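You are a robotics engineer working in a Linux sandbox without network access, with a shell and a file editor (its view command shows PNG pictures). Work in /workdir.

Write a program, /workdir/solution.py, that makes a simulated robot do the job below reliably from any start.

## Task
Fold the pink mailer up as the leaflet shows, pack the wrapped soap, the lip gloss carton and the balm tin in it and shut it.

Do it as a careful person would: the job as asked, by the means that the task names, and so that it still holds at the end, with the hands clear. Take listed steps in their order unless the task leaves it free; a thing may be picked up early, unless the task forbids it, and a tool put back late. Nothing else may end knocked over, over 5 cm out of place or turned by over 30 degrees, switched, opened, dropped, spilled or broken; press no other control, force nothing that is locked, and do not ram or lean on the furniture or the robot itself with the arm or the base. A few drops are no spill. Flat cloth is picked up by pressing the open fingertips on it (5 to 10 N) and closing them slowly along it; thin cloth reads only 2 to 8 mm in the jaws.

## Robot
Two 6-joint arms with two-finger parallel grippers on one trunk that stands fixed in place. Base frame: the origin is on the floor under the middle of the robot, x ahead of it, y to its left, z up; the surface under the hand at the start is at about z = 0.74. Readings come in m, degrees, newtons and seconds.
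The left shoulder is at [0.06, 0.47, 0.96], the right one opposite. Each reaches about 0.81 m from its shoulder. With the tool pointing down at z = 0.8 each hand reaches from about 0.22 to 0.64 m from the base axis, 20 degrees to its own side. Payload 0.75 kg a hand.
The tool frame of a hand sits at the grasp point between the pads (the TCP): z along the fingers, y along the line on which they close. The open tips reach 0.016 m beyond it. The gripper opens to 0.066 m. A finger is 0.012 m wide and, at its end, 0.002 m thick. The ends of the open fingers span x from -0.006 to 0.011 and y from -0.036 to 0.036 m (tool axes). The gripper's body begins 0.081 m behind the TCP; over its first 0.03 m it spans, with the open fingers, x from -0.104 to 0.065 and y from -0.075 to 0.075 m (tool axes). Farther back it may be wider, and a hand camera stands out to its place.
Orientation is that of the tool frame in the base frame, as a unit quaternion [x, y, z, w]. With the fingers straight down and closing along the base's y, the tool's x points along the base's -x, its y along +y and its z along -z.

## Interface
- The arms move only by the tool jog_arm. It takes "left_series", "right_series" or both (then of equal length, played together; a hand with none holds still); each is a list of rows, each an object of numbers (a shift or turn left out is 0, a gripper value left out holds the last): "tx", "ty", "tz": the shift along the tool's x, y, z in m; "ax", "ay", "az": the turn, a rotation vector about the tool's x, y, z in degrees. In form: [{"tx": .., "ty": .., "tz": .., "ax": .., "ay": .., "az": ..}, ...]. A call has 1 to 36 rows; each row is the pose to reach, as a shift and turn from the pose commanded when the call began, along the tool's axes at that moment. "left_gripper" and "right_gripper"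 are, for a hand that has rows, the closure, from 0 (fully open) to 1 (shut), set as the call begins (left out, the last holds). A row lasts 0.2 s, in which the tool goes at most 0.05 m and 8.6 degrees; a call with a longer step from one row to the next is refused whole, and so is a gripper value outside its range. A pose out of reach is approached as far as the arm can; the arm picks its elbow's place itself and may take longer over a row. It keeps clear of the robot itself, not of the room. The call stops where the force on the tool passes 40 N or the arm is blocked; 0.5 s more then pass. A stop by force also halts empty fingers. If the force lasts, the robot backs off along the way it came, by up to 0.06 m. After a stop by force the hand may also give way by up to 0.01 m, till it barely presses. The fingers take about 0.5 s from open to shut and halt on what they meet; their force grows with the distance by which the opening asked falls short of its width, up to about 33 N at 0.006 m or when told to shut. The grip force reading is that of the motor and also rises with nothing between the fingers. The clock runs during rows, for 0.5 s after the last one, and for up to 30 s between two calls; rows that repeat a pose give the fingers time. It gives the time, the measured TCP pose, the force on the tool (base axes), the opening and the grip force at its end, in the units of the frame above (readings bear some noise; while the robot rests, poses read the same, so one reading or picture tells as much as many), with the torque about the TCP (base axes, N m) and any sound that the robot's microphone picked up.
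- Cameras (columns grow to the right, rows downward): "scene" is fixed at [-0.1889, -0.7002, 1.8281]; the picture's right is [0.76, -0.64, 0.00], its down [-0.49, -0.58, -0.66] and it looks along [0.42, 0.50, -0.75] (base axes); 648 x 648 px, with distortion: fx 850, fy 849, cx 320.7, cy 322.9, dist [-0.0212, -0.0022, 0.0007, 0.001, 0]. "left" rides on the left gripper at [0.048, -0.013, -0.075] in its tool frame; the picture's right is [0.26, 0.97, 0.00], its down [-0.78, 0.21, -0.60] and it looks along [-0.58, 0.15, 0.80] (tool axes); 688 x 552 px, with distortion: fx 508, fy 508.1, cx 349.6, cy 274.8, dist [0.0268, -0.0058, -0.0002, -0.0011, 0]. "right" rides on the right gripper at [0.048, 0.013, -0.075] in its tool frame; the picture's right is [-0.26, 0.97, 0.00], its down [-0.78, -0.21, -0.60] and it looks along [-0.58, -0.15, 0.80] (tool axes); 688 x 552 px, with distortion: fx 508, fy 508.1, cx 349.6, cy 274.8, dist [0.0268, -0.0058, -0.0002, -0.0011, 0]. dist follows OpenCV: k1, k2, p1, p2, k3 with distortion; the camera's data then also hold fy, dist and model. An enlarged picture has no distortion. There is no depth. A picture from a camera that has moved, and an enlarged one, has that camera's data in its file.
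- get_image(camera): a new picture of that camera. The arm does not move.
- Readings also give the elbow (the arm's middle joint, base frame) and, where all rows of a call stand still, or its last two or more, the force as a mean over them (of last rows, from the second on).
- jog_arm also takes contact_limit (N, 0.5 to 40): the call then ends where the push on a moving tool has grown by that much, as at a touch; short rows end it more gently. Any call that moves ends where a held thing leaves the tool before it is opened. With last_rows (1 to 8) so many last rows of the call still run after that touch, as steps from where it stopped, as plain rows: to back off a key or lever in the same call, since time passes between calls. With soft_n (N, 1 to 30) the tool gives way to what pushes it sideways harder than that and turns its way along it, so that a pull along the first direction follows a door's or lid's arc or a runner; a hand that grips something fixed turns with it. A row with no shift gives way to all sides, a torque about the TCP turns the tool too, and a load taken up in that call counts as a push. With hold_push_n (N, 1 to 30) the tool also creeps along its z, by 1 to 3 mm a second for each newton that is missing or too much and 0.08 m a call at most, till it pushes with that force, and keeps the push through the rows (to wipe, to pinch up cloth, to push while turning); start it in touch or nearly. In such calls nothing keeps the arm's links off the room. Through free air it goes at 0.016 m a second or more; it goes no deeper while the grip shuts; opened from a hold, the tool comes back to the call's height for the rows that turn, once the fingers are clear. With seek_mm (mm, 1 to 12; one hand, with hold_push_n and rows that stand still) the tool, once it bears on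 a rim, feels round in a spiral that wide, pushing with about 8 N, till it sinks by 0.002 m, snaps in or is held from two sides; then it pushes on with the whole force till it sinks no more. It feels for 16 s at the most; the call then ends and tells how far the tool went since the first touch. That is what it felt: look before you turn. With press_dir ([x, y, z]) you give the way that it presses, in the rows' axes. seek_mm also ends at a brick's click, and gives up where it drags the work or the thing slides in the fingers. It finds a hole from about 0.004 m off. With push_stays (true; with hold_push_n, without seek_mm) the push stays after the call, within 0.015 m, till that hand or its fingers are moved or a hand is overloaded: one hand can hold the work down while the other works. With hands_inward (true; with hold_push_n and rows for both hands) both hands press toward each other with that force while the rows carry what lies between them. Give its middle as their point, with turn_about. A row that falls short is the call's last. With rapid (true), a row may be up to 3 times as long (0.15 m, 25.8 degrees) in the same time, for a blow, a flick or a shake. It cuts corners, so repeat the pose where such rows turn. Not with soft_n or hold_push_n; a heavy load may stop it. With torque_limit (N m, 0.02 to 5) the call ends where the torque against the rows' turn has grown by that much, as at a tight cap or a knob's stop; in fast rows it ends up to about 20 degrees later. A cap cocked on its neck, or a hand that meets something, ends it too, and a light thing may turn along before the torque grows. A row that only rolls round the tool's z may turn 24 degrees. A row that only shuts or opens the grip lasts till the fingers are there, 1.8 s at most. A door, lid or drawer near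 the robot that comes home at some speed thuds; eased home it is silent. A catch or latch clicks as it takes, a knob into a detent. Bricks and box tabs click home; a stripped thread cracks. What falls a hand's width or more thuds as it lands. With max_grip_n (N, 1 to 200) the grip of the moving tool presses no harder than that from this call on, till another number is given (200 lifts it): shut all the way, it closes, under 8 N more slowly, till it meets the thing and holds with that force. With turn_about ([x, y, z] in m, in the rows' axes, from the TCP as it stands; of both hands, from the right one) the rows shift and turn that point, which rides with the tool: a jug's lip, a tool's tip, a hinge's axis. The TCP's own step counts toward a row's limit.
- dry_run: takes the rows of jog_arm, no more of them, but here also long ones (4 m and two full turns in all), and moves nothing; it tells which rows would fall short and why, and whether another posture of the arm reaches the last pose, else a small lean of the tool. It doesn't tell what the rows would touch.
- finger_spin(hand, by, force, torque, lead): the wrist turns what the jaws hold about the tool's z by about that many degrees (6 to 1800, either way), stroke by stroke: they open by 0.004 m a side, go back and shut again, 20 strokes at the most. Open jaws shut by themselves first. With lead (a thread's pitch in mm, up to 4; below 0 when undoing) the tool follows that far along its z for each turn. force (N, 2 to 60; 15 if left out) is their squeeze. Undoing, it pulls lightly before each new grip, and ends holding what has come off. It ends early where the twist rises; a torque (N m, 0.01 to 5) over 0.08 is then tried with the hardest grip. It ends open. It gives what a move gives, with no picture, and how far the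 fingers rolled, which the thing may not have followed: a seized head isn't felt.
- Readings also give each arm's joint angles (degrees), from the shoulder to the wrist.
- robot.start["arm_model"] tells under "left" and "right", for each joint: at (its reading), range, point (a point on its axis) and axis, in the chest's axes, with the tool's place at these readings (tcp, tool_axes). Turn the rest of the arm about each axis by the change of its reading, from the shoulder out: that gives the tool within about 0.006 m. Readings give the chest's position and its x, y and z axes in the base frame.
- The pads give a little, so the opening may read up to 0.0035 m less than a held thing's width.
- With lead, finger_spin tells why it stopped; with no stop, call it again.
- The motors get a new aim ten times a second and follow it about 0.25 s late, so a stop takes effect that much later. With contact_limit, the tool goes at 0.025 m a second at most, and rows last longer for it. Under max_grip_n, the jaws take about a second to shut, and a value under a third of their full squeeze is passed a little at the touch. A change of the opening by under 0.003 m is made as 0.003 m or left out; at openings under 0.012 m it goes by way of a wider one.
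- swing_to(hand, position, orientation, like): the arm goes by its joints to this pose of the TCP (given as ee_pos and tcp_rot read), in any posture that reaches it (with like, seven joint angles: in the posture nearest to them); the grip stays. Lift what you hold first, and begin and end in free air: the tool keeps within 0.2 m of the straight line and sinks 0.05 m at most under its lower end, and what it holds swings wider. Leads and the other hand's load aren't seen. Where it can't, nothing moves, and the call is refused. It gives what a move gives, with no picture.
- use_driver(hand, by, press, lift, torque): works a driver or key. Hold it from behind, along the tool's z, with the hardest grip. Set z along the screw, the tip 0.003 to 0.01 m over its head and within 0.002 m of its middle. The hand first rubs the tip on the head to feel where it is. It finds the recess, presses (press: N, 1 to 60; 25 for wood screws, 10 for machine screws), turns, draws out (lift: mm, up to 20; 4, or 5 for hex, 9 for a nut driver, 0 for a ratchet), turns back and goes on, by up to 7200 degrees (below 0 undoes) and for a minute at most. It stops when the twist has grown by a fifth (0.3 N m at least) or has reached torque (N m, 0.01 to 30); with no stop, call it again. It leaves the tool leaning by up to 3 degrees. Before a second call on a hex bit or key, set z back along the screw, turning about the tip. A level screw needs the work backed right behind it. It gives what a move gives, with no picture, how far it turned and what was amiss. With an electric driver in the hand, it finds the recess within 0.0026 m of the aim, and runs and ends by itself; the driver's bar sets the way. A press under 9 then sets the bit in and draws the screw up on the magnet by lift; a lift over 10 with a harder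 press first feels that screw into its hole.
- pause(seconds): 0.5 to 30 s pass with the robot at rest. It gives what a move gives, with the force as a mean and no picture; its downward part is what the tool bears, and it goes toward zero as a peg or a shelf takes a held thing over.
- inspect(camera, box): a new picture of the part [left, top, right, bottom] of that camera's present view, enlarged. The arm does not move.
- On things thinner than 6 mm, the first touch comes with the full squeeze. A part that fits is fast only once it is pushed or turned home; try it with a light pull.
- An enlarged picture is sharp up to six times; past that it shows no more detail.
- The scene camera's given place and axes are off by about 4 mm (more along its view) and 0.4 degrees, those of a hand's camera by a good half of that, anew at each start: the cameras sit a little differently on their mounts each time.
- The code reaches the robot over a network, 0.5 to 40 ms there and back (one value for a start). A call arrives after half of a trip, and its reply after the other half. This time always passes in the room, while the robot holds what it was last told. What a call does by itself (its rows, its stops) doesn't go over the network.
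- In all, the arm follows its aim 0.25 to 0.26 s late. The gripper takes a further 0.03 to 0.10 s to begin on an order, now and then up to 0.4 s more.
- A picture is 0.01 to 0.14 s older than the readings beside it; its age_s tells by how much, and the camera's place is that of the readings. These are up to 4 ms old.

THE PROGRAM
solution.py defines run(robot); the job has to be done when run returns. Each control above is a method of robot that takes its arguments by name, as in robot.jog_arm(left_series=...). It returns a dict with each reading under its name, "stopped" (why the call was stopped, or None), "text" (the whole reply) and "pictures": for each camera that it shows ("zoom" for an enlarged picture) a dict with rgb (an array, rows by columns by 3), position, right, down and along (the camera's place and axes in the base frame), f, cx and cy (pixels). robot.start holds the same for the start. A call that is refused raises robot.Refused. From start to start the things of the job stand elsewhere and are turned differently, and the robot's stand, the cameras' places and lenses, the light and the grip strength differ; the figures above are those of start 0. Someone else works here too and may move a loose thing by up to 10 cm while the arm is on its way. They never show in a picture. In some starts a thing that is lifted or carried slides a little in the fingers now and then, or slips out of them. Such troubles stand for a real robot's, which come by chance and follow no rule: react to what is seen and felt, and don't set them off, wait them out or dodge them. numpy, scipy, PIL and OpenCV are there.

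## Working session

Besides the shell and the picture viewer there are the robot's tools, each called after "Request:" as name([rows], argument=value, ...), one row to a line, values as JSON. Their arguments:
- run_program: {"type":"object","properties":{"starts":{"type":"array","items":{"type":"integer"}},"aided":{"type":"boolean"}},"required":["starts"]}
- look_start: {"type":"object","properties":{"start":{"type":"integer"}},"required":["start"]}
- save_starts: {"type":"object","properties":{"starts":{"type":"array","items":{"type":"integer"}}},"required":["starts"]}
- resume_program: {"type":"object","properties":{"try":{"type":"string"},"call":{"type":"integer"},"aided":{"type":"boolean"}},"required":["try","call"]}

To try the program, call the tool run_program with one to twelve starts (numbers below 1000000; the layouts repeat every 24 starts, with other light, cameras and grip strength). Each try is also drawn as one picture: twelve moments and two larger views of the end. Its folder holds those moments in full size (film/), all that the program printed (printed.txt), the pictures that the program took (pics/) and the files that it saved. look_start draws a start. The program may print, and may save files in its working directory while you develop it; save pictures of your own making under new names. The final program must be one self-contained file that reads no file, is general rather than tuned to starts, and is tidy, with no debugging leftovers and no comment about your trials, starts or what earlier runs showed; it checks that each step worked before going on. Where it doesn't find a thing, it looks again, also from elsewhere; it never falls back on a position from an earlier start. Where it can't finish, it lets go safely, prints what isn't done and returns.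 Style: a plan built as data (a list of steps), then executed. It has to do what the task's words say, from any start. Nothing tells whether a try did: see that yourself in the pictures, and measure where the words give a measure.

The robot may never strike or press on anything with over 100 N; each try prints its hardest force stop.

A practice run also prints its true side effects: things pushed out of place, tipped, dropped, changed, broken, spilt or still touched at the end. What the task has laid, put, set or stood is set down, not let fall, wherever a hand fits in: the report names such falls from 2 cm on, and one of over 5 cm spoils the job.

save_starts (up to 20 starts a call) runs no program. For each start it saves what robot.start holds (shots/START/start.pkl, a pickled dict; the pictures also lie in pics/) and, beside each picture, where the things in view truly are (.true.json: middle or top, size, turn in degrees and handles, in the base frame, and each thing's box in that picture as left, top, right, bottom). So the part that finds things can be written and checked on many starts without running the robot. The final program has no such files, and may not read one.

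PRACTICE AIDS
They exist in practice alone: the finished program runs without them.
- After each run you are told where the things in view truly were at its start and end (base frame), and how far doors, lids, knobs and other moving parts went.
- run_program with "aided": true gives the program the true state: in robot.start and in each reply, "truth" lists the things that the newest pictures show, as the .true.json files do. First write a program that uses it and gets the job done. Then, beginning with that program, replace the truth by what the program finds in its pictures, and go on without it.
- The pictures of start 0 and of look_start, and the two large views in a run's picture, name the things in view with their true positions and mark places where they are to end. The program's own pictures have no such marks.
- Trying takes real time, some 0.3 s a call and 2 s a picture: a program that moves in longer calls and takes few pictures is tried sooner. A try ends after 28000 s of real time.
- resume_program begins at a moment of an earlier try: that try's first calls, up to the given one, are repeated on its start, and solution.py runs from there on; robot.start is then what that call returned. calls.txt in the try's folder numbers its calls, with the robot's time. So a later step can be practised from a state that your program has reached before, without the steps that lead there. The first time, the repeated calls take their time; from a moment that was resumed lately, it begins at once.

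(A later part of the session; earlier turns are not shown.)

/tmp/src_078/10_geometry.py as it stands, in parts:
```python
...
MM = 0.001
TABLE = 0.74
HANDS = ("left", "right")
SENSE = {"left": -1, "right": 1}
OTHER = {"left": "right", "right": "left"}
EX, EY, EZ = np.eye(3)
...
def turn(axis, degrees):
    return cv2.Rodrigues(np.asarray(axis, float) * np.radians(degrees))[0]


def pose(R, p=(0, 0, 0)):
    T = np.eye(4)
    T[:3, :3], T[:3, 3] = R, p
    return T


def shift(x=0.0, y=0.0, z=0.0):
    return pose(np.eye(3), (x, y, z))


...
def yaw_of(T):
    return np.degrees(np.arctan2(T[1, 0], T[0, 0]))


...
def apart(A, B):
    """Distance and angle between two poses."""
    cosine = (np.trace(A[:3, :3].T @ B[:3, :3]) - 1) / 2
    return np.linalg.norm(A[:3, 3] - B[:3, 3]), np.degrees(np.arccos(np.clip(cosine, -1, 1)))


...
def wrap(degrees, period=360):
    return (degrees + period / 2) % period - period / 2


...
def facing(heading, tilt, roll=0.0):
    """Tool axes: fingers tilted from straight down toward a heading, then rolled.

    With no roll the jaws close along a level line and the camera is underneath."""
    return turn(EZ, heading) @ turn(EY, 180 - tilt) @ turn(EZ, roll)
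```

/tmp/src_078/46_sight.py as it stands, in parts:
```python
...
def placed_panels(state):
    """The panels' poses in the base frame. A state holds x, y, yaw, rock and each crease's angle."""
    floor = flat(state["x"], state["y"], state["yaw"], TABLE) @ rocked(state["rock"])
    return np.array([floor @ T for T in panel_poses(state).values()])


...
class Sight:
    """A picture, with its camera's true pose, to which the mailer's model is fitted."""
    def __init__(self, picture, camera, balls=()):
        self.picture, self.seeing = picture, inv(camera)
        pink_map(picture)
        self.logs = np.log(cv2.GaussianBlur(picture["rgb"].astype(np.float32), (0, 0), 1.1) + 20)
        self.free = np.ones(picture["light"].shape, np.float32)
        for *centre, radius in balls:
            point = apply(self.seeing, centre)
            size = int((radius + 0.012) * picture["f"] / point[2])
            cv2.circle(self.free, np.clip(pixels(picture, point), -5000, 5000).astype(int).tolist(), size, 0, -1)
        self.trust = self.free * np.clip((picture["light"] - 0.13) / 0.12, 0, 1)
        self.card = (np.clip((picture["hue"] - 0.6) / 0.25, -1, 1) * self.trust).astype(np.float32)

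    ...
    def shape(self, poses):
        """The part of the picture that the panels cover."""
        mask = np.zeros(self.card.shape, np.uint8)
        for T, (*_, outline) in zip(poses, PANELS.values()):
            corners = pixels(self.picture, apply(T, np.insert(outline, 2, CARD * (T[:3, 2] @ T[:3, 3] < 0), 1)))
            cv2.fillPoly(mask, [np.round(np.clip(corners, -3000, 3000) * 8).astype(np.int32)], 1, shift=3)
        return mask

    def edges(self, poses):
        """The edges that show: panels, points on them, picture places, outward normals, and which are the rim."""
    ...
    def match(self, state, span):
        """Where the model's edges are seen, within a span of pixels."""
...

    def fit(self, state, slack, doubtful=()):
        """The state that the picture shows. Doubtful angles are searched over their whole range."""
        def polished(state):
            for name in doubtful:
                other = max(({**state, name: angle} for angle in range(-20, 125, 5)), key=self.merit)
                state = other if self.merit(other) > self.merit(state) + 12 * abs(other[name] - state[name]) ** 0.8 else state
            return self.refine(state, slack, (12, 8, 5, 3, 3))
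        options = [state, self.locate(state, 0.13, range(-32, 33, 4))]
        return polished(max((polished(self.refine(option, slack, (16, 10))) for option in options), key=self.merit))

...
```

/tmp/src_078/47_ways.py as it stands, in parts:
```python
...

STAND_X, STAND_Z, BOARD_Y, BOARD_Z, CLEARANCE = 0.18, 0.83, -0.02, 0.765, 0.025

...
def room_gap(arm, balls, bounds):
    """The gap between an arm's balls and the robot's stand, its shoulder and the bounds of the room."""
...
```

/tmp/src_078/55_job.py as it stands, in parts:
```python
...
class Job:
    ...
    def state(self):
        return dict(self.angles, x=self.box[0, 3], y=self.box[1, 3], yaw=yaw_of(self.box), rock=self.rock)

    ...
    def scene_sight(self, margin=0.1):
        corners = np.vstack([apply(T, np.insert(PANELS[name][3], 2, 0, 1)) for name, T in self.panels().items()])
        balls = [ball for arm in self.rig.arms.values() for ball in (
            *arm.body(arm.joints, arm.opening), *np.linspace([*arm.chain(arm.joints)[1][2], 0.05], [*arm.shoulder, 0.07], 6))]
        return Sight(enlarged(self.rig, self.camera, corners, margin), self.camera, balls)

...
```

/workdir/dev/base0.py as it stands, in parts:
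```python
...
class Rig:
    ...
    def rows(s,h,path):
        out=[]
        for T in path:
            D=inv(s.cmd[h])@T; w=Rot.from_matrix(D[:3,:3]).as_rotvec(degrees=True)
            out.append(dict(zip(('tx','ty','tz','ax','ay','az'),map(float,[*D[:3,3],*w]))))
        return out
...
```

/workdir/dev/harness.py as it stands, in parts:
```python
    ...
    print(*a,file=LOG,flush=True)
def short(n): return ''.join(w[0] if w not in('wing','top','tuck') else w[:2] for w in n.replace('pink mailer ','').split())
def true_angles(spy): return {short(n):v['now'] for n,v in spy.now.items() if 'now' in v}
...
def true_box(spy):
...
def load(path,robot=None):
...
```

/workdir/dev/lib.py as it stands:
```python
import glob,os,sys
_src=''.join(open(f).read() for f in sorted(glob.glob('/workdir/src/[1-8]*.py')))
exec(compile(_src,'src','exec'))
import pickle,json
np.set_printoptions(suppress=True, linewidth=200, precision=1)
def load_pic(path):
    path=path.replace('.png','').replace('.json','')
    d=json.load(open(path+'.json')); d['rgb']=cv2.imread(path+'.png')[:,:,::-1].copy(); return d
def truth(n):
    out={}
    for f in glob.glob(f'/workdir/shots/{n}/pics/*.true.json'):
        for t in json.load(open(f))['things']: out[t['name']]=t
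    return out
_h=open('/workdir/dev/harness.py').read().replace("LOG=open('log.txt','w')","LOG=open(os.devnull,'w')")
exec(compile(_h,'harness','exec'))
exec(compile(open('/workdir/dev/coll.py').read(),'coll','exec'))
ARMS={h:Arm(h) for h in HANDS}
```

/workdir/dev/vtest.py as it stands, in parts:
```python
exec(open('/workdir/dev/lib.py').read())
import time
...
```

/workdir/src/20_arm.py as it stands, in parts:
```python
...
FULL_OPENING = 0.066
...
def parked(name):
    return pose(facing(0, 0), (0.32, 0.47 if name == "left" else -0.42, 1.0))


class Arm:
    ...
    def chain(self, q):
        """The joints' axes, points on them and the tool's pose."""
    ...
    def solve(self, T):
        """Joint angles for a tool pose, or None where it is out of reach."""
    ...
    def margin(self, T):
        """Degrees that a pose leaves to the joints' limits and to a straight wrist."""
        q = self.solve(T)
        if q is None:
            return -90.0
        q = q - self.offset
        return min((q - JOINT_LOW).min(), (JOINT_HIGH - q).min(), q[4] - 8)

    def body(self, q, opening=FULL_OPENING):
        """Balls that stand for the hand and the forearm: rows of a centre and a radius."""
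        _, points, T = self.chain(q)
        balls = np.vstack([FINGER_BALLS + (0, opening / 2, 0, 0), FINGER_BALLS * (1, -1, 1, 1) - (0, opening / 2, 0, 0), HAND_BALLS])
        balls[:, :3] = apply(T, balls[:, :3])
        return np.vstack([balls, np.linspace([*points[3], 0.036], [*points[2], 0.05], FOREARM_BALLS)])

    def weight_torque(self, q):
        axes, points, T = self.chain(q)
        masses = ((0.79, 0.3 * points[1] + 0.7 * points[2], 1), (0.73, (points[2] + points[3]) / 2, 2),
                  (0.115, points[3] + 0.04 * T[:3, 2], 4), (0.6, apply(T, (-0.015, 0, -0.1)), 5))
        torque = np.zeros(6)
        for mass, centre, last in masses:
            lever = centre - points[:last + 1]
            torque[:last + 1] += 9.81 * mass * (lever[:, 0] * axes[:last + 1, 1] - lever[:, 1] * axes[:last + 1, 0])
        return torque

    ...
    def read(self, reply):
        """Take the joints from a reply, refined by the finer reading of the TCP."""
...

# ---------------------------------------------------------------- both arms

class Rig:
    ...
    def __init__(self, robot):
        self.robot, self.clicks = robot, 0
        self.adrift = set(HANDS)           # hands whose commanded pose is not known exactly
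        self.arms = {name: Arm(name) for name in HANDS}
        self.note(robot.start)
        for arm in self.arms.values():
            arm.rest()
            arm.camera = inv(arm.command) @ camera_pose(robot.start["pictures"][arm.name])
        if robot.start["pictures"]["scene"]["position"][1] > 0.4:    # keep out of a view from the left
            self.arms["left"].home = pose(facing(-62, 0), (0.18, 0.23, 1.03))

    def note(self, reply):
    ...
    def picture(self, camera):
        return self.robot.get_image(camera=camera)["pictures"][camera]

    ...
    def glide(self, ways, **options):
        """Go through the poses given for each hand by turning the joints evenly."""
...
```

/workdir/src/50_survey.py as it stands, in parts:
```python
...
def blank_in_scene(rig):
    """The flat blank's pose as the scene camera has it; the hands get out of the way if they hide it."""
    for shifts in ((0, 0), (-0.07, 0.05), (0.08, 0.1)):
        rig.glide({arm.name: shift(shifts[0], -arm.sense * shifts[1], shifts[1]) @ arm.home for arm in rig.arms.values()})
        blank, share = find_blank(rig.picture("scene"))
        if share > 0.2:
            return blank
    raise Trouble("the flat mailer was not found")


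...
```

View /tmp/m.png

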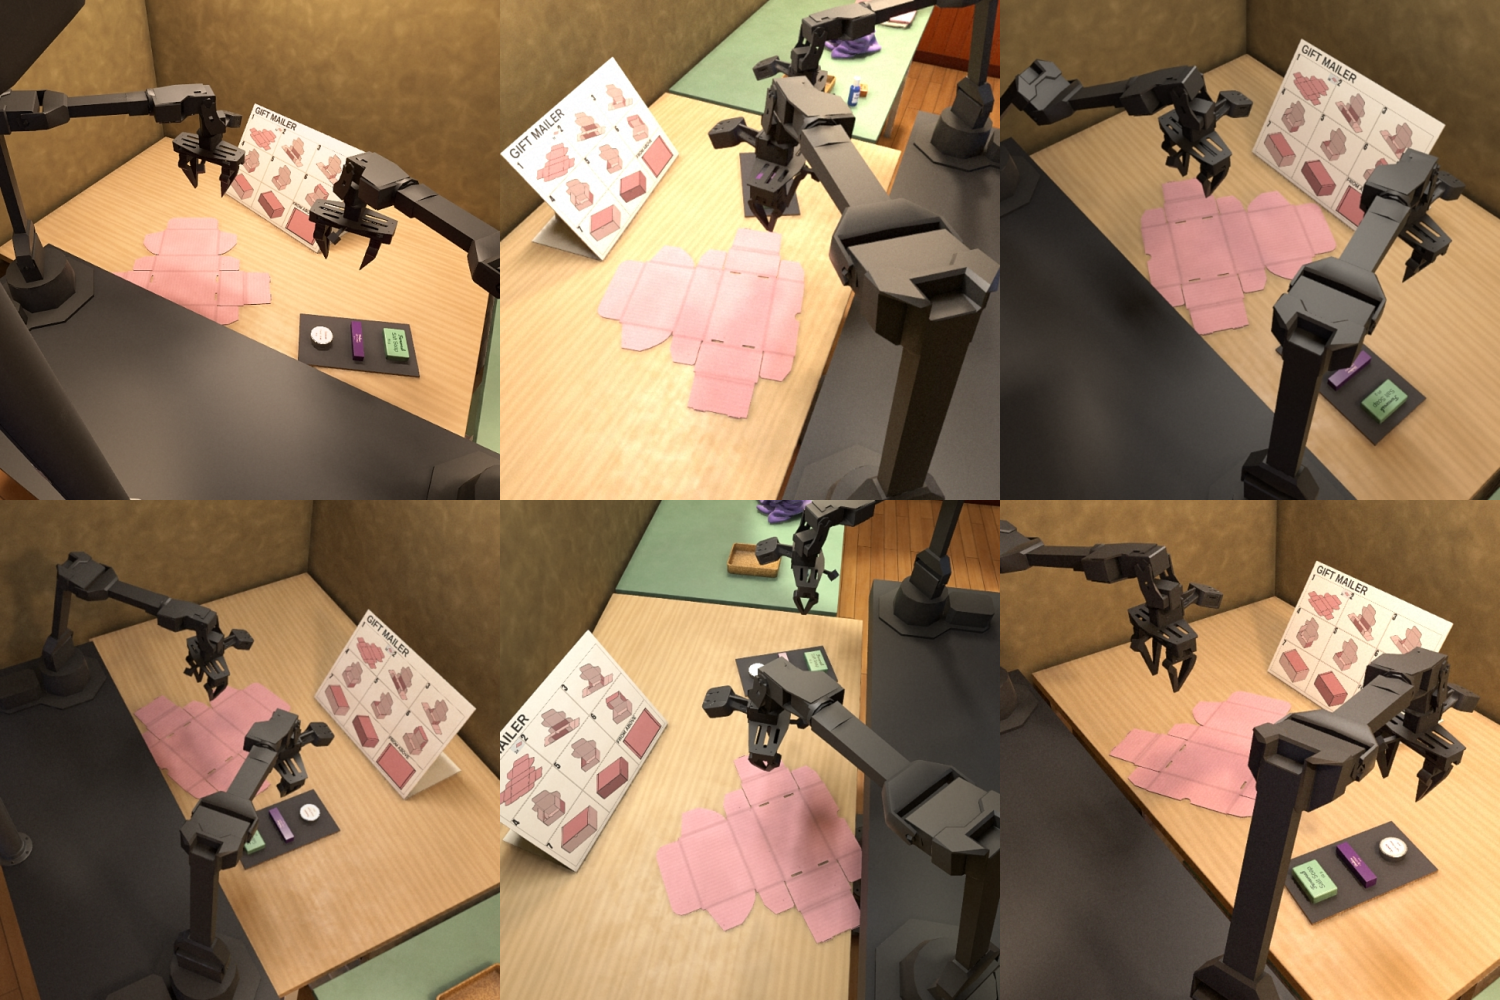

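```bash
cd /workdir; python3 - <<'EOF'
s=open('src/46_sight.py').read()
s=s.replace('''        self.free = np.ones(picture["light"].shape, np.float32)
''','''        rows, columns = np.indices(picture["light"].shape)
        rays = np.dstack([columns - picture["cx"], rows - picture["cy"], np.full(rows.shape, picture["f"])]) @ camera[:3, :3].T
        over_stand = camera[0, 3] + rays[..., 0] * (STAND_Z - camera[2, 3]) / np.minimum(rays[..., 2], -1)
        self.free = (over_stand > STAND_X + 0.008).astype(np.float32)
''')
open('src/46_sight.py','w').write(s)
s=open('src/47_ways.py').read()
s=s.replace("STAND_X, STAND_Z, BOARD_Y, BOARD_Z, CLEARANCE = 0.18, 0.83, -0.02, 0.765, 0.025","BOARD_Y, BOARD_Z, CLEARANCE = -0.02, 0.765, 0.025")
open('src/47_ways.py','w').write(s)
s=open('src/10_geometry.py').read()
s=s.replace("TABLE = 0.74\n","TABLE = 0.74\nSTAND_X, STAND_Z = 0.18, 0.83              # the front edge of the slab that the arms stand on\n")
open('src/10_geometry.py','w').write(s)
EOF
cat > dev/looks.py <<'EOF'
exec(open('/workdir/dev/lib.py').read())
def load_look(f):
    d=pickle.load(open(f,'rb')); s=Sight(dict(d['pic']),d['camera'])
    s.free*=d['free']; s.trust*=d['free']; s.card*=d['free']
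    t=d['truth']; true={}
    if 'pink mailer' in t:
        class S: now=t
        B=d['C']@true_box(S); true=dict(x=B[0,3],y=B[1,3],yaw=yaw_of(B),rock=t['pink mailer']['tilt'])
    true.update({n.replace('pink mailer ',''):v['now'] for n,v in t.items() if 'now' in v})
    return d,s,true
def errors(state,true,loose):
    e={}
    if 'x' in true: e['xy']=np.hypot(state['x']-true['x'],state['y']-true['y'])*1000; e['yaw']=abs(wrap(state['yaw']-true['yaw']))*2
    for n in loose:
        if n in true: e[short(n)]=abs(state[n]-true[n])
    return e
def measures(s,state):
    poses=s.seeing@placed_panels(state); m=s.shape(poses); k=np.ones((9,9),np.uint8)
    rim=s.edges(poses)[4].sum(); share=s.match(state,3)[4].sum()/max(rim,1)
    pink=cv2.morphologyEx((s.card>0.3).astype(np.uint8),cv2.MORPH_OPEN,np.ones((3,3),np.uint8))
    n,lab=cv2.connectedComponents(pink); touch=np.isin(lab,np.unique(lab[(m>0)&(pink>0)]))&(pink>0)
    vis=(m*s.free).sum()+1
    spill=(touch&(cv2.dilate(m,k)==0)).sum()/vis
    hollow=((s.card<-0.3)&(cv2.erode(m,k)>0)).sum()/vis
    return share,rim,spill,hollow,vis/m.sum()
EOF
cat > /tmp/t2.py <<'EOF'
exec(open('/workdir/dev/looks.py').read())
from multiprocessing import Pool
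def one(f):
    d,s,true=load_look(f); e=errors(d['after'],true,d['loose'])
    return f,measures(s,d['after']),e,d['doubtful']
fs=sorted(glob.glob('/workdir/runs/07[678]_start*/look_*.pkl'))
with Pool(os.cpu_count()) as p: R=p.map(one,fs)
print(len(R),os.cpu_count())
M=np.array([r[1] for r in R]); print(np.percentile(M,[1,5,25,50,75,95,99],axis=0).round(3).tolist())
for f,m,e,db in R:
    bad={k:round(v) for k,v in e.items() if v>(8 if k in('xy','yaw') else 12)}
    if bad or m[0]<0.74 or m[2]>0.02 or m[4]<0.8: print(f[14:-4].replace('/look',''),' '.join(f'{x:.2f}' for x in m),bad,[short(x) for x in db])
EOF
python3 /tmp/t2.py
```

```text
388 2
[[0.665, 71.96, 0.0, 0.0, 0.171], [0.756, 125.05, 0.0, 0.0, 0.469], [0.902, 217.0, 0.0, 0.002, 0.997], [0.945, 255.0, 0.0, 0.011, 1.0], [0.975, 294.0, 0.0, 0.021, 1.0], [0.994, 341.0, 0.007, 0.112, 1.0], [1.0, 363.69, 0.09, 0.134, 1.0]]
076_start3_0074 0.91 361.00 0.00 0.00 1.00 {'xy': 15} ['r', 'bw']
077_start0_0099 0.93 161.00 0.00 0.00 1.00 {'xy': 20} ['r', 'bw']
077_start0_0125 0.98 339.00 0.00 0.00 0.99 {'lbe': 15} ['bw']
077_start0_0156 0.73 272.00 0.00 0.03 1.00 {} ['rfe', 'rbe']
077_start1_0101 0.90 383.00 0.00 0.00 1.00 {'xy': 16} ['r', 'bw']
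077_start1_0127 0.96 350.00 0.00 0.01 1.00 {'lbe': 14} ['bw']
077_start2_0035 0.99 214.00 0.00 0.00 0.39 {} []
077_start2_0053 0.98 215.00 0.00 0.00 0.39 {} ['llwi']
077_start2_0073 1.00 214.00 0.00 0.00 0.36 {'xy': 17} ['r', 'bw']
077_start2_0084 0.99 164.00 0.00 0.00 0.28 {} ['fw']
077_start2_0099 0.92 124.00 0.00 0.02 0.24 {} ['bw']
077_start2_0109 0.96 100.00 0.00 0.00 0.22 {} []
077_start2_0130 0.70 123.00 0.07 0.03 0.23 {} ['rfe', 'rbe']
077_start2_0140 1.00 165.00 0.00 0.00 0.41 {} []
077_start2_0163 0.99 165.00 0.00 0.00 0.43 {} ['lfe', 'lbe']
077_start2_0180 0.99 164.00 0.00 0.00 0.36 {} ['llwi']
077_start2_0222 0.86 166.00 0.02 0.01 0.38 {} ['row', 'rwto', 'riw']
077_start2_0265 0.89 140.00 0.08 0.01 0.55 {} ['low', 'lwto', 'liw']
077_start2_0282 0.87 164.00 0.03 0.02 0.59 {} ['llwi']
077_start2_0299 0.86 154.00 0.03 0.02 0.60 {} ['rlwi']
077_start2_0308 0.93 120.00 0.00 0.02 0.57 {} []
077_start2_0326 0.93 121.00 0.00 0.03 0.58 {} []
077_start2_0347 0.94 119.00 0.00 0.02 0.56 {} []
077_start2_0365 0.94 122.00 0.00 0.02 0.57 {} []
077_start2_0377 0.99 103.00 0.00 0.00 0.60 {} ['tuf']
077_start2_0398 0.84 146.00 0.00 0.00 0.53 {} ['l']
077_start4_0074 0.97 315.00 0.00 0.00 1.00 {'xy': 16} ['r', 'bw']
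077_start4_0131 0.97 169.00 0.09 0.01 1.00 {} ['rfe', 'rbe']
077_start4_0137 0.99 165.00 0.09 0.01 1.00 {} ['lfe', 'lbe']
077_start5_0112 0.86 206.00 0.00 0.00 1.00 {'xy': 22} ['r', 'bw']
077_start5_0138 0.95 323.00 0.00 0.00 0.98 {'lbe': 19} ['bw']
077_start5_0179 0.92 287.00 0.00 0.00 0.96 {'lbe': 17} []
077_start5_0438 0.66 232.00 0.00 0.01 0.99 {} ['l']
077_start6_0061 0.99 74.00 0.00 0.00 0.24 {} []
077_start6_0080 0.99 76.00 0.00 0.00 0.25 {} ['llwi']
077_start6_0100 1.00 56.00 0.00 0.00 0.12 {'xy': 17} ['r', 'bw']
077_start6_0115 0.72 241.00 0.00 0.01 1.00 {} ['fw']
077_start6_0134 0.76 301.00 0.00 0.02 1.00 {'lbe': 15} ['bw']
077_start6_0148 0.65 233.00 0.00 0.07 1.00 {'tuf': 16} []
077_start6_0173 0.70 229.00 0.00 0.05 1.00 {'tuf': 18} ['rfe', 'rbe']
077_start6_0187 0.76 292.00 0.00 0.06 1.00 {'tuf': 15} []
077_start6_0214 0.79 288.00 0.00 0.05 1.00 {'tuf': 14} ['lfe', 'lbe']
077_start6_0277 0.92 65.00 0.09 0.00 0.08 {} ['row', 'rwto', 'riw']
077_start6_0324 0.91 53.00 0.11 0.00 0.10 {} ['low', 'lwto', 'liw']
077_start6_0341 0.92 53.00 0.11 0.00 0.11 {} ['llwi']
078_start10_0077 0.98 318.00 0.00 0.00 1.00 {'xy': 17} ['r', 'bw']
078_start10_0444 0.82 212.00 0.00 0.00 1.00 {'tuf': 36} ['l', 'tuf']
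078_start11_0063 0.95 217.00 0.00 0.00 0.65 {} []
078_start11_0081 0.94 221.00 0.00 0.00 0.65 {} ['llwi']
078_start11_0101 0.74 269.00 0.00 0.01 0.90 {'xy': 14} ['r', 'bw']
078_start11_0112 0.95 207.00 0.00 0.00 0.72 {} ['fw']
078_start11_0127 0.95 194.00 0.00 0.00 0.71 {'lbe': 15} ['bw']
078_start11_0137 0.93 197.00 0.00 0.01 0.56 {} []
078_start11_0158 0.87 167.00 0.00 0.01 0.53 {'rbe': 43, 'rlwi': 25} ['rfe', 'rbe']
078_start11_0159 0.90 177.00 0.00 0.02 0.53 {'rbe': 42, 'rlwi': 25} ['rfe', 'rbe']
078_start11_0174 0.79 174.00 0.00 0.02 0.51 {'rlwi': 22} ['rfe', 'rbe']
078_start11_0184 0.85 215.00 0.01 0.01 0.70 {'lbe': 15} []
078_start11_0207 0.97 208.00 0.00 0.01 0.70 {} ['lfe', 'lbe']
078_start11_0224 0.98 205.00 0.00 0.01 0.66 {} ['llwi']
078_start11_0267 0.98 154.00 0.00 0.01 0.51 {} ['row', 'rwto', 'riw']
078_start11_0304 0.98 150.00 0.00 0.01 0.46 {} ['low', 'lwto', 'liw']
078_start11_0321 0.98 135.00 0.00 0.01 0.48 {} ['llwi']
078_start11_0338 0.99 141.00 0.00 0.01 0.51 {} ['rlwi']
078_start11_0347 1.00 75.00 0.00 0.00 0.57 {} []
078_start11_0369 1.00 73.00 0.00 0.00 0.57 {} []
078_start11_0391 0.99 75.00 0.00 0.00 0.56 {} []
078_start11_0415 1.00 74.00 0.00 0.00 0.56 {} []
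078_start11_0427 0.86 77.00 0.00 0.02 0.51 {} ['tuf']
078_start11_0451 0.99 85.00 0.00 0.00 0.18 {'l': 65} ['l', 'tuf']
078_start12_0036 0.98 217.00 0.00 0.00 0.72 {} []
078_start12_0054 0.98 219.00 0.00 0.00 0.73 {} ['llwi']
078_start12_0055 0.98 208.00 0.05 0.00 0.84 {'fw': 55} ['llwi', 'r', 'bw', 'fw']
078_start12_0061 0.98 208.00 0.05 0.00 0.84 {'fw': 55} ['llwi', 'r', 'bw', 'fw']
078_start12_0067 0.98 208.00 0.05 0.00 0.84 {'fw': 55} ['llwi', 'r', 'bw', 'fw']
078_start12_0073 0.99 208.00 0.05 0.00 0.84 {'fw': 50} ['llwi', 'r', 'bw', 'fw']
078_start12_0079 0.98 209.00 0.05 0.00 0.84 {'fw': 55} ['llwi', 'r', 'bw', 'fw']
078_start13_0074 0.93 385.00 0.00 0.00 1.00 {'xy': 16} ['r', 'bw']
078_start13_0131 0.76 244.00 0.06 0.00 1.00 {} ['rfe', 'rbe']
078_start14_0075 0.95 346.00 0.00 0.00 1.00 {'xy': 17} ['r', 'bw']
078_start14_0132 0.76 287.00 0.07 0.00 1.00 {} ['rfe', 'rbe']
078_start15_0096 0.93 375.00 0.00 0.00 1.00 {'xy': 15} ['r', 'bw']
078_start15_0122 0.94 325.00 0.00 0.01 1.00 {'lbe': 16} ['bw']
078_start16_0099 0.90 359.00 0.00 0.00 1.00 {'xy': 15} ['r', 'bw']
078_start16_0125 0.96 300.00 0.00 0.01 0.99 {'lbe': 15} ['bw']
078_start16_0135 0.74 275.00 0.00 0.02 1.00 {} []
078_start16_0156 0.70 266.00 0.00 0.02 1.00 {} ['rfe', 'rbe']
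078_start17_0074 0.94 349.00 0.00 0.00 1.00 {'xy': 16} ['r', 'bw']
078_start18_0077 0.93 340.00 0.00 0.00 1.00 {'xy': 15} ['r', 'bw']
078_start18_0134 0.70 263.00 0.00 0.02 1.00 {} ['rfe', 'rbe']
078_start7_0099 0.97 320.00 0.00 0.00 1.00 {'xy': 17} ['r', 'bw']
078_start7_0125 0.96 205.00 0.00 0.01 1.00 {'lbe': 18} ['bw']
078_start7_0136 0.93 255.00 0.00 0.02 1.00 {'lbe': 18} []
078_start7_0157 0.91 219.00 0.00 0.00 1.00 {'tuf': 14, 'lbe': 18, 'llwi': 23, 'rlwi': 56} ['rfe', 'rbe']
078_start7_0168 0.78 301.00 0.00 0.02 1.00 {'llwi': 22, 'rlwi': 54} []
078_start7_0191 0.83 314.00 0.00 0.02 1.00 {'llwi': 19, 'rlwi': 53} ['lfe', 'lbe']
078_start7_0208 0.89 275.00 0.00 0.02 1.00 {'rlwi': 53} ['llwi']
078_start7_0441 0.75 127.00 0.00 0.02 0.66 {'xy': 8, 'tuf': 12, 'rlwi': 32} ['l', 'tuf']
078_start7_0442 0.92 128.00 0.00 0.02 0.65 {'rlwi': 32} ['tuf', 'l', 'tuf']
078_start7_0464 0.73 136.00 0.15 0.02 0.40 {'xy': 96, 'yaw': 72, 'tuf': 25, 'l': 94} ['l', 'tuf']
078_start8_0076 0.91 362.00 0.00 0.00 1.00 {'xy': 15} ['r', 'bw']
078_start8_0421 0.67 236.00 0.00 0.13 1.00 {'xy': 60, 'tuf': 38, 'l': 114, 'bw': 20} ['l', 'tuf']
078_start8_0423 0.67 234.00 0.00 0.13 1.00 {'xy': 60, 'tuf': 35, 'l': 114, 'bw': 20} ['tuf', 'l', 'tuf']
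078_start8_0432 0.67 234.00 0.00 0.13 1.00 {'xy': 60, 'tuf': 32, 'l': 114, 'bw': 21} ['tuf', 'l', 'tuf']
078_start8_0441 0.66 234.00 0.00 0.13 1.00 {'xy': 60, 'tuf': 32, 'l': 114, 'bw': 21} ['tuf', 'l', 'tuf']
078_start8_0450 0.65 234.00 0.00 0.13 1.00 {'xy': 60, 'tuf': 32, 'l': 113, 'bw': 20} ['tuf', 'l', 'tuf']
078_start8_0459 0.67 234.00 0.00 0.13 1.00 {'xy': 60, 'tuf': 32, 'l': 113, 'bw': 20} ['tuf', 'l', 'tuf']
078_start9_0099 0.88 393.00 0.00 0.00 1.00 {'xy': 15} ['r', 'bw']
078_start9_0125 0.97 346.00 0.00 0.01 1.00 {'lbe': 15} ['bw']
```

```bash
cd /workdir; tail -8 runs/078_start11/log.txt | cut -c1-200; cat > /tmp/t3.py <<'EOF'
exec(open('/workdir/dev/lib.py').read())
def whole(arm,q):
    return np.vstack([arm.body(q),np.linspace([*arm.chain(q)[1][2], 0.05], [*arm.shoulder, 0.07], 6)])
def hidden(balls,eye,pts):
    d=pts-eye; d/=np.linalg.norm(d,axis=1,keepdims=True); c=balls[:,:3]-eye
    return (np.linalg.norm(np.cross(c[None],d[:,None]),axis=2)<balls[:,3]+0.012).any(1)
g=np.random.default_rng(0)
box=g.uniform((0.27,0,0.74),(0.47,0.32,0.95),(300,3)); flatp=g.uniform((0.22,-0.05,0.74),(0.62,0.48,0.76),(150,3)); board=g.uniform((0.25,-0.4,0.76),(0.6,-0.1,0.76),(75,3))
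pts=np.vstack([box,flatp,board])
import time
for n in sorted(map(int,os.listdir('/workdir/shots'))):
    f=glob.glob(f'/workdir/shots/{n}/pics/*scene.json')
    eye=np.array(json.load(open(f[0]))['position']); out=[]
    for h,arm in ARMS.items():
        opts=[]
        for heading in range(-75,76,15):
            for r in (0.2,0.27,0.34,0.42):
                for z in (0.95,1.0,1.06):
                    T=pose(facing(heading,0),(*(arm.shoulder[:2]+r*turn(EZ,heading)[:2,0]),z))
                    if arm.margin(T)<10 or arm.solve(T)[2]>150: continue
                    b=whole(arm,arm.solve(T))
                    if room_gap(arm,arm.body(arm.solve(T)),(0.585,0.7))<0.03: continue
                    if abs(T[1,3])<0.22+max(T[0,3]-0.18,0)*1.3: continue
                    opts.append((hidden(b,eye,pts).mean()+0.1*apart(T,parked(h))[0],heading,r,z,hidden(b,eye,box).mean(),hidden(b,eye,board).mean()))
        b=whole(arm,arm.solve(parked(h))); o=min(opts)
        out.append(f"{h[0]} {hidden(b,eye,box).mean():.2f}/{hidden(b,eye,board).mean():.2f} -> {o[4]:.2f}/{o[5]:.2f} {o[1:4]}")
    print(n,(eye*100).round(),*out)
EOF
python3 /tmp/t3.py
```

```text
#441 in l:m[-0 -2  1] op34 r:m[-0 -1  1] op66 box(-1,0,0,z0,t0) l=66 tuf=121
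#451 LOOK 0.99 1s at(381,106,-27) err(1,-1,0.6) rock 0/0 l=157/91 liw=90/99 lwto=90/80
#451 shut_lid done l:m[ 0  1 -1] op66 r:m[-0 -1  2] op66 box(1,-1,1,z0,t0) l=91
CK 13 451
soap [-54.   2.  12.] 89 0
carton [-14.   4.  12.] 83 0
tin [42.  3. 11.] -175 0
#452 end ([0.379, 0.105, 0.741], -27.0, 0) bw=91 l=91 lbe=90 lfe=90 liw=99 llwi=89 low=90 lwto=80
0 [-19. -70. 183.] l 0.00/0.00 -> 0.00/0.00 (0, 0.27, 1.0) r 0.00/0.80 -> 0.00/0.29 (-30, 0.2, 0.95)
1 [-12. -95. 218.] l 0.00/0.00 -> 0.00/0.00 (0, 0.27, 1.0) r 0.00/0.69 -> 0.00/0.00 (75, 0.2, 0.95)
2 [ 26.  70. 160.] l 0.52/0.00 -> 0.00/0.00 (-60, 0.2, 1.0) r 0.00/0.00 -> 0.00/0.00 (0, 0.27, 1.0)
3 [ -2. -32. 157.] l 0.00/0.00 -> 0.00/0.00 (0, 0.27, 1.0) r 0.00/0.15 -> 0.00/0.00 (0, 0.27, 1.0)
4 [ 14.  17. 180.] l 0.00/0.00 -> 0.00/0.00 (0, 0.27, 1.0) r 0.00/0.00 -> 0.00/0.00 (0, 0.27, 1.0)
5 [ -17. -105.  206.] l 0.00/0.00 -> 0.00/0.00 (0, 0.27, 1.0) r 0.01/0.61 -> 0.01/0.08 (75, 0.2, 0.95)
6 [ 16.  65. 146.] l 0.93/0.03 -> 0.00/0.00 (-75, 0.2, 1.06) r 0.00/0.00 -> 0.00/0.00 (0, 0.27, 1.0)
7 [ 17.  62. 152.] l 0.55/0.00 -> 0.00/0.00 (-75, 0.2, 0.95) r 0.00/0.00 -> 0.00/0.00 (0, 0.27, 1.0)
8 [ -7. -92. 212.] l 0.00/0.00 -> 0.00/0.00 (0, 0.27, 1.0) r 0.00/0.72 -> 0.00/0.00 (75, 0.2, 0.95)
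9 [  4. -80. 182.] l 0.00/0.00 -> 0.00/0.00 (0, 0.27, 1.0) r 0.00/0.72 -> 0.00/0.00 (75, 0.2, 0.95)
10 [ 36.  60. 167.] l 0.06/0.00 -> 0.00/0.00 (30, 0.2, 0.95) r 0.00/0.00 -> 0.00/0.00 (0, 0.27, 1.0)
11 [-15. -80. 163.] l 0.00/0.00 -> 0.00/0.00 (0, 0.27, 1.0) r 0.25/0.60 -> 0.04/0.69 (15, 0.2, 0.95)
12 [-26. -23. 153.] l 0.00/0.00 -> 0.00/0.00 (0, 0.27, 1.0) r 0.00/0.00 -> 0.00/0.00 (0, 0.27, 1.0)
13 [ 15. -64. 160.] l 0.00/0.00 -> 0.00/0.00 (0, 0.27, 1.0) r 0.00/0.84 -> 0.00/0.01 (-30, 0.2, 1.0)
14 [ 26. -47. 163.] l 0.00/0.00 -> 0.00/0.00 (0, 0.27, 1.0) r 0.00/0.29 -> 0.00/0.01 (0, 0.2, 0.95)
15 [ 48. -73. 147.] l 0.00/0.00 -> 0.00/0.00 (0, 0.27, 1.0) r 0.00/0.25 -> 0.00/0.00 (15, 0.2, 1.0)
16 [ -7. -55. 182.] l 0.00/0.00 -> 0.00/0.00 (0, 0.27, 1.0) r 0.00/0.44 -> 0.00/0.03 (-15, 0.2, 0.95)
17 [ 24. -53. 159.] l 0.00/0.00 -> 0.00/0.00 (0, 0.27, 1.0) r 0.00/0.53 -> 0.00/0.00 (-15, 0.27, 1.0)
18 [  1. -27. 163.] l 0.00/0.00 -> 0.00/0.00 (0, 0.27, 1.0) r 0.00/0.05 -> 0.00/0.00 (0, 0.27, 1.0)
19 [ 20. -95. 168.] l 0.00/0.00 -> 0.00/0.00 (0, 0.27, 1.0) r 0.30/0.40 -> 0.00/0.00 (75, 0.2, 1.0)
20 [ 32.  53. 156.] l 0.03/0.00 -> 0.00/0.00 (30, 0.2, 0.95) r 0.00/0.00 -> 0.00/0.00 (0, 0.27, 1.0)
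21 [  3.  19. 173.] l 0.00/0.00 -> 0.00/0.00 (0, 0.27, 1.0) r 0.00/0.00 -> 0.00/0.00 (0, 0.27, 1.0)
22 [ 12. -55. 156.] l 0.00/0.00 -> 0.00/0.00 (0, 0.27, 1.0) r 0.00/0.80 -> 0.00/0.03 (-15, 0.2, 0.95)
23 [-24. -67. 178.] l 0.00/0.00 -> 0.00/0.00 (0, 0.27, 1.0) r 0.00/0.81 -> 0.00/0.49 (-30, 0.2, 0.95)
```

```bash
cd /workdir; python3 - <<'EOF'
def sub(path,*pairs):
    s=open(path).read()
    for a,b in zip(pairs[::2],pairs[1::2]):
        assert s.count(a)==1,(path,a,s.count(a))
        s=s.replace(a,b)
    open(path,'w').write(s)
open('/tmp/sub.py','w').write('''def sub(path,*pairs):
    s=open(path).read()
    for a,b in zip(pairs[::2],pairs[1::2]):
        assert s.count(a)==1,(path,a,s.count(a))
        s=s.replace(a,b)
    open(path,'w').write(s)
''')
sub('src/20_arm.py','''        if robot.start["pictures"]["scene"]["position"][1] > 0.4:    # keep out of a view from the left
            self.arms["left"].home = pose(facing(-62, 0), (0.18, 0.23, 1.03))
''','''            arm.home = out_of_sight(arm, np.array(robot.start["pictures"]["scene"]["position"]))
''','''    def weight_torque(self, q):''','''    def whole_body(self, q, opening=FULL_OPENING):
        return np.vstack([self.body(q, opening), np.linspace([*self.chain(q)[1][2], 0.05], [*self.shoulder, 0.07], 6)])

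    def weight_torque(self, q):''','''# ---------------------------------------------------------------- both arms
''','''def out_of_sight(arm, eye):
    """A pose beside the work in which an arm hides as little of it as it can from a camera."""
    spaces = (((0.27, 0, TABLE), (0.47, 0.32, 0.95), 300), ((0.22, -0.05, TABLE), (0.62, 0.48, TABLE), 150),
              ((0.25, -0.4, TABLE), (0.6, -0.1, TABLE), 60))
    rays = np.vstack([np.random.default_rng(0).uniform(low, high, (count, 3)) for low, high, count in spaces]) - eye
    rays /= np.linalg.norm(rays, axis=1, keepdims=True)

    def cost(T):
        balls = arm.whole_body(arm.solve(T))
        hidden = np.linalg.norm(np.cross(balls[:, :3] - eye, rays[:, None]), axis=2) < balls[:, 3] + 0.012
        return hidden.any(1).mean() + 0.1 * apart(T, parked(arm.name))[0]
    poses = [pose(facing(heading, 0), arm.shoulder + turn(EZ, heading) @ (radius, 0, rise))
             for heading in arm.sense * np.arange(-30, 76, 15) for radius, rise in ((0.2, 0), (0.2, 0.07), (0.26, 0.04))]
    return min([parked(arm.name), *[T for T in poses if abs(T[1, 3]) > max(0.22, 1.3 * T[0, 3] - 0.015)]], key=cost)


# ---------------------------------------------------------------- both arms
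''')
sub('src/50_survey.py','''    for shifts in ((0, 0), (-0.07, 0.05), (0.08, 0.1)):
        rig.glide({arm.name: shift(shifts[0], -arm.sense * shifts[1], shifts[1]) @ arm.home for arm in rig.arms.values()})
''','''    for attempt in range(3):
        rig.glide({name: shift(0.07 * (2 * attempt - 3), -0.05 * arm.sense, 0.05) @ parked(name) if attempt else arm.home
                   for name, arm in rig.arms.items()})
''')
sub('src/55_job.py','''        balls = [ball for arm in self.rig.arms.values() for ball in (
            *arm.body(arm.joints, arm.opening), *np.linspace([*arm.chain(arm.joints)[1][2], 0.05], [*arm.shoulder, 0.07], 6))]
''','''        balls = np.vstack([arm.whole_body(arm.joints, arm.opening) for arm in self.rig.arms.values()])
''')
EOF
cat > /tmp/t3.py <<'EOF'
exec(open('/workdir/dev/lib.py').read())
for n in sorted(map(int,os.listdir('/workdir/shots'))):
    f=glob.glob(f'/workdir/shots/{n}/pics/*scene.json')
    eye=np.array(json.load(open(f[0]))['position']); out=[]
    for h,arm in ARMS.items():
        T=out_of_sight(arm,eye); out+=[(T[:3,3]*100).round(),round(arm.margin(T)),round(arm.solve(T)[2]),round(room_gap(arm,arm.body(arm.solve(T)),(0.585,0.65))*1000)]
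    print(n,*out)
for h,arm in ARMS.items():
    for a in(1,2): T=shift(0.07 * (2 * a - 3), -0.05 * arm.sense, 0.05) @ parked(h); print(arm.margin(T),room_gap(arm,arm.body(arm.solve(T)),(0.585,0.65)))
EOF
python3 /tmp/t3.py
```

```text
0 [ 32.  47. 100.] 44 120 99 [ 23. -57.  96.] 36 136 7
1 [ 32.  47. 100.] 44 120 99 [ 23. -57.  96.] 36 136 7
2 [ 16.  30. 103.] 36 124 43 [ 32. -42. 100.] 44 119 107
3 [ 32.  47. 100.] 44 120 99 [ 32. -47. 100.] 44 120 99
4 [ 32.  47. 100.] 44 120 99 [ 32. -42. 100.] 44 119 107
5 [ 32.  47. 100.] 44 120 99 [ 11. -28.  96.] 36 136 43
6 [ 11.  28. 103.] 36 124 34 [ 32. -42. 100.] 44 119 107
7 [ 11.  28. 103.] 36 124 34 [ 32. -42. 100.] 44 119 107
8 [ 32.  47. 100.] 44 120 99 [ 23. -57.  96.] 36 136 7
9 [ 32.  47. 100.] 44 120 99 [ 23. -57.  96.] 36 136 7
10 [ 29.  60. 100.] 44 120 -23 [ 32. -42. 100.] 44 119 107
11 [ 32.  47. 100.] 44 120 99 [ 25. -42.  96.] 36 136 43
12 [ 32.  47. 100.] 44 120 99 [ 32. -42. 100.] 44 119 107
13 [ 32.  47. 100.] 44 120 99 [ 23. -57. 103.] 36 124 7
14 [ 32.  47. 100.] 44 120 99 [ 26. -47. 103.] 36 124 43
15 [ 32.  47. 100.] 44 120 99 [ 23. -37. 103.] 36 124 43
16 [ 32.  47. 100.] 44 120 99 [ 25. -52.  96.] 36 136 43
17 [ 32.  47. 100.] 44 120 99 [ 26. -47.  96.] 36 136 43
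18 [ 32.  47. 100.] 44 120 99 [ 31. -40. 100.] 44 120 103
19 [ 32.  47. 100.] 44 120 99 [ 11. -28. 103.] 36 124 34
20 [ 29.  60. 100.] 44 120 -23 [ 32. -42. 100.] 44 119 107
21 [ 32.  47. 100.] 44 120 99 [ 32. -42. 100.] 44 119 107
22 [ 32.  47. 100.] 44 120 99 [ 25. -52.  96.] 36 136 43
23 [ 32.  47. 100.] 44 120 99 [ 25. -52.  96.] 36 136 43
31.646562837390732 0.03834500319997368
34.730725079133705 0.04899999999999995
31.188192742004617 0.033339743450299233
34.80664815608533 0.099
```

```bash
cd /workdir; ls; wc -l src/*.py dev/*.py; cat dev/mk.sh; cat /tmp/full.py; cat /tmp/sub.py
```

```text
__pycache__
dev
out
pics
runs
shots
solution.py
src
start0
    98 src/10_geometry.py
   350 src/20_arm.py
    90 src/30_camera.py
   125 src/40_blank.py
    46 src/45_mailer.py
   180 src/46_sight.py
    65 src/47_ways.py
    49 src/48_items.py
    89 src/50_survey.py
   262 src/55_job.py
   513 src/60_steps.py
   100 src/70_plan.py
   121 dev/base0.py
    81 dev/coll.py
    65 dev/dry.py
   285 dev/harness.py
    17 dev/lib.py
    25 dev/looks.py
    12 dev/mont.py
    18 dev/plot.py
    19 dev/rect.py
    66 dev/vis0.py
    16 dev/vtest.py
  2692 total
#!/bin/bash
# usage: dev/mk.sh < experiment  -> solution.py
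cd /workdir; cat src/[1-8]*.py dev/harness.py - > solution.py; python3 -m py_compile solution.py
def run(robot):
    global QUIET; QUIET=True
    spy,job=begin(robot)
    run_stages(spy,job)
def sub(path,*pairs):
    s=open(path).read()
    for a,b in zip(pairs[::2],pairs[1::2]):
        assert s.count(a)==1,(path,a,s.count(a))
        s=s.replace(a,b)
    open(path,'w').write(s)
```

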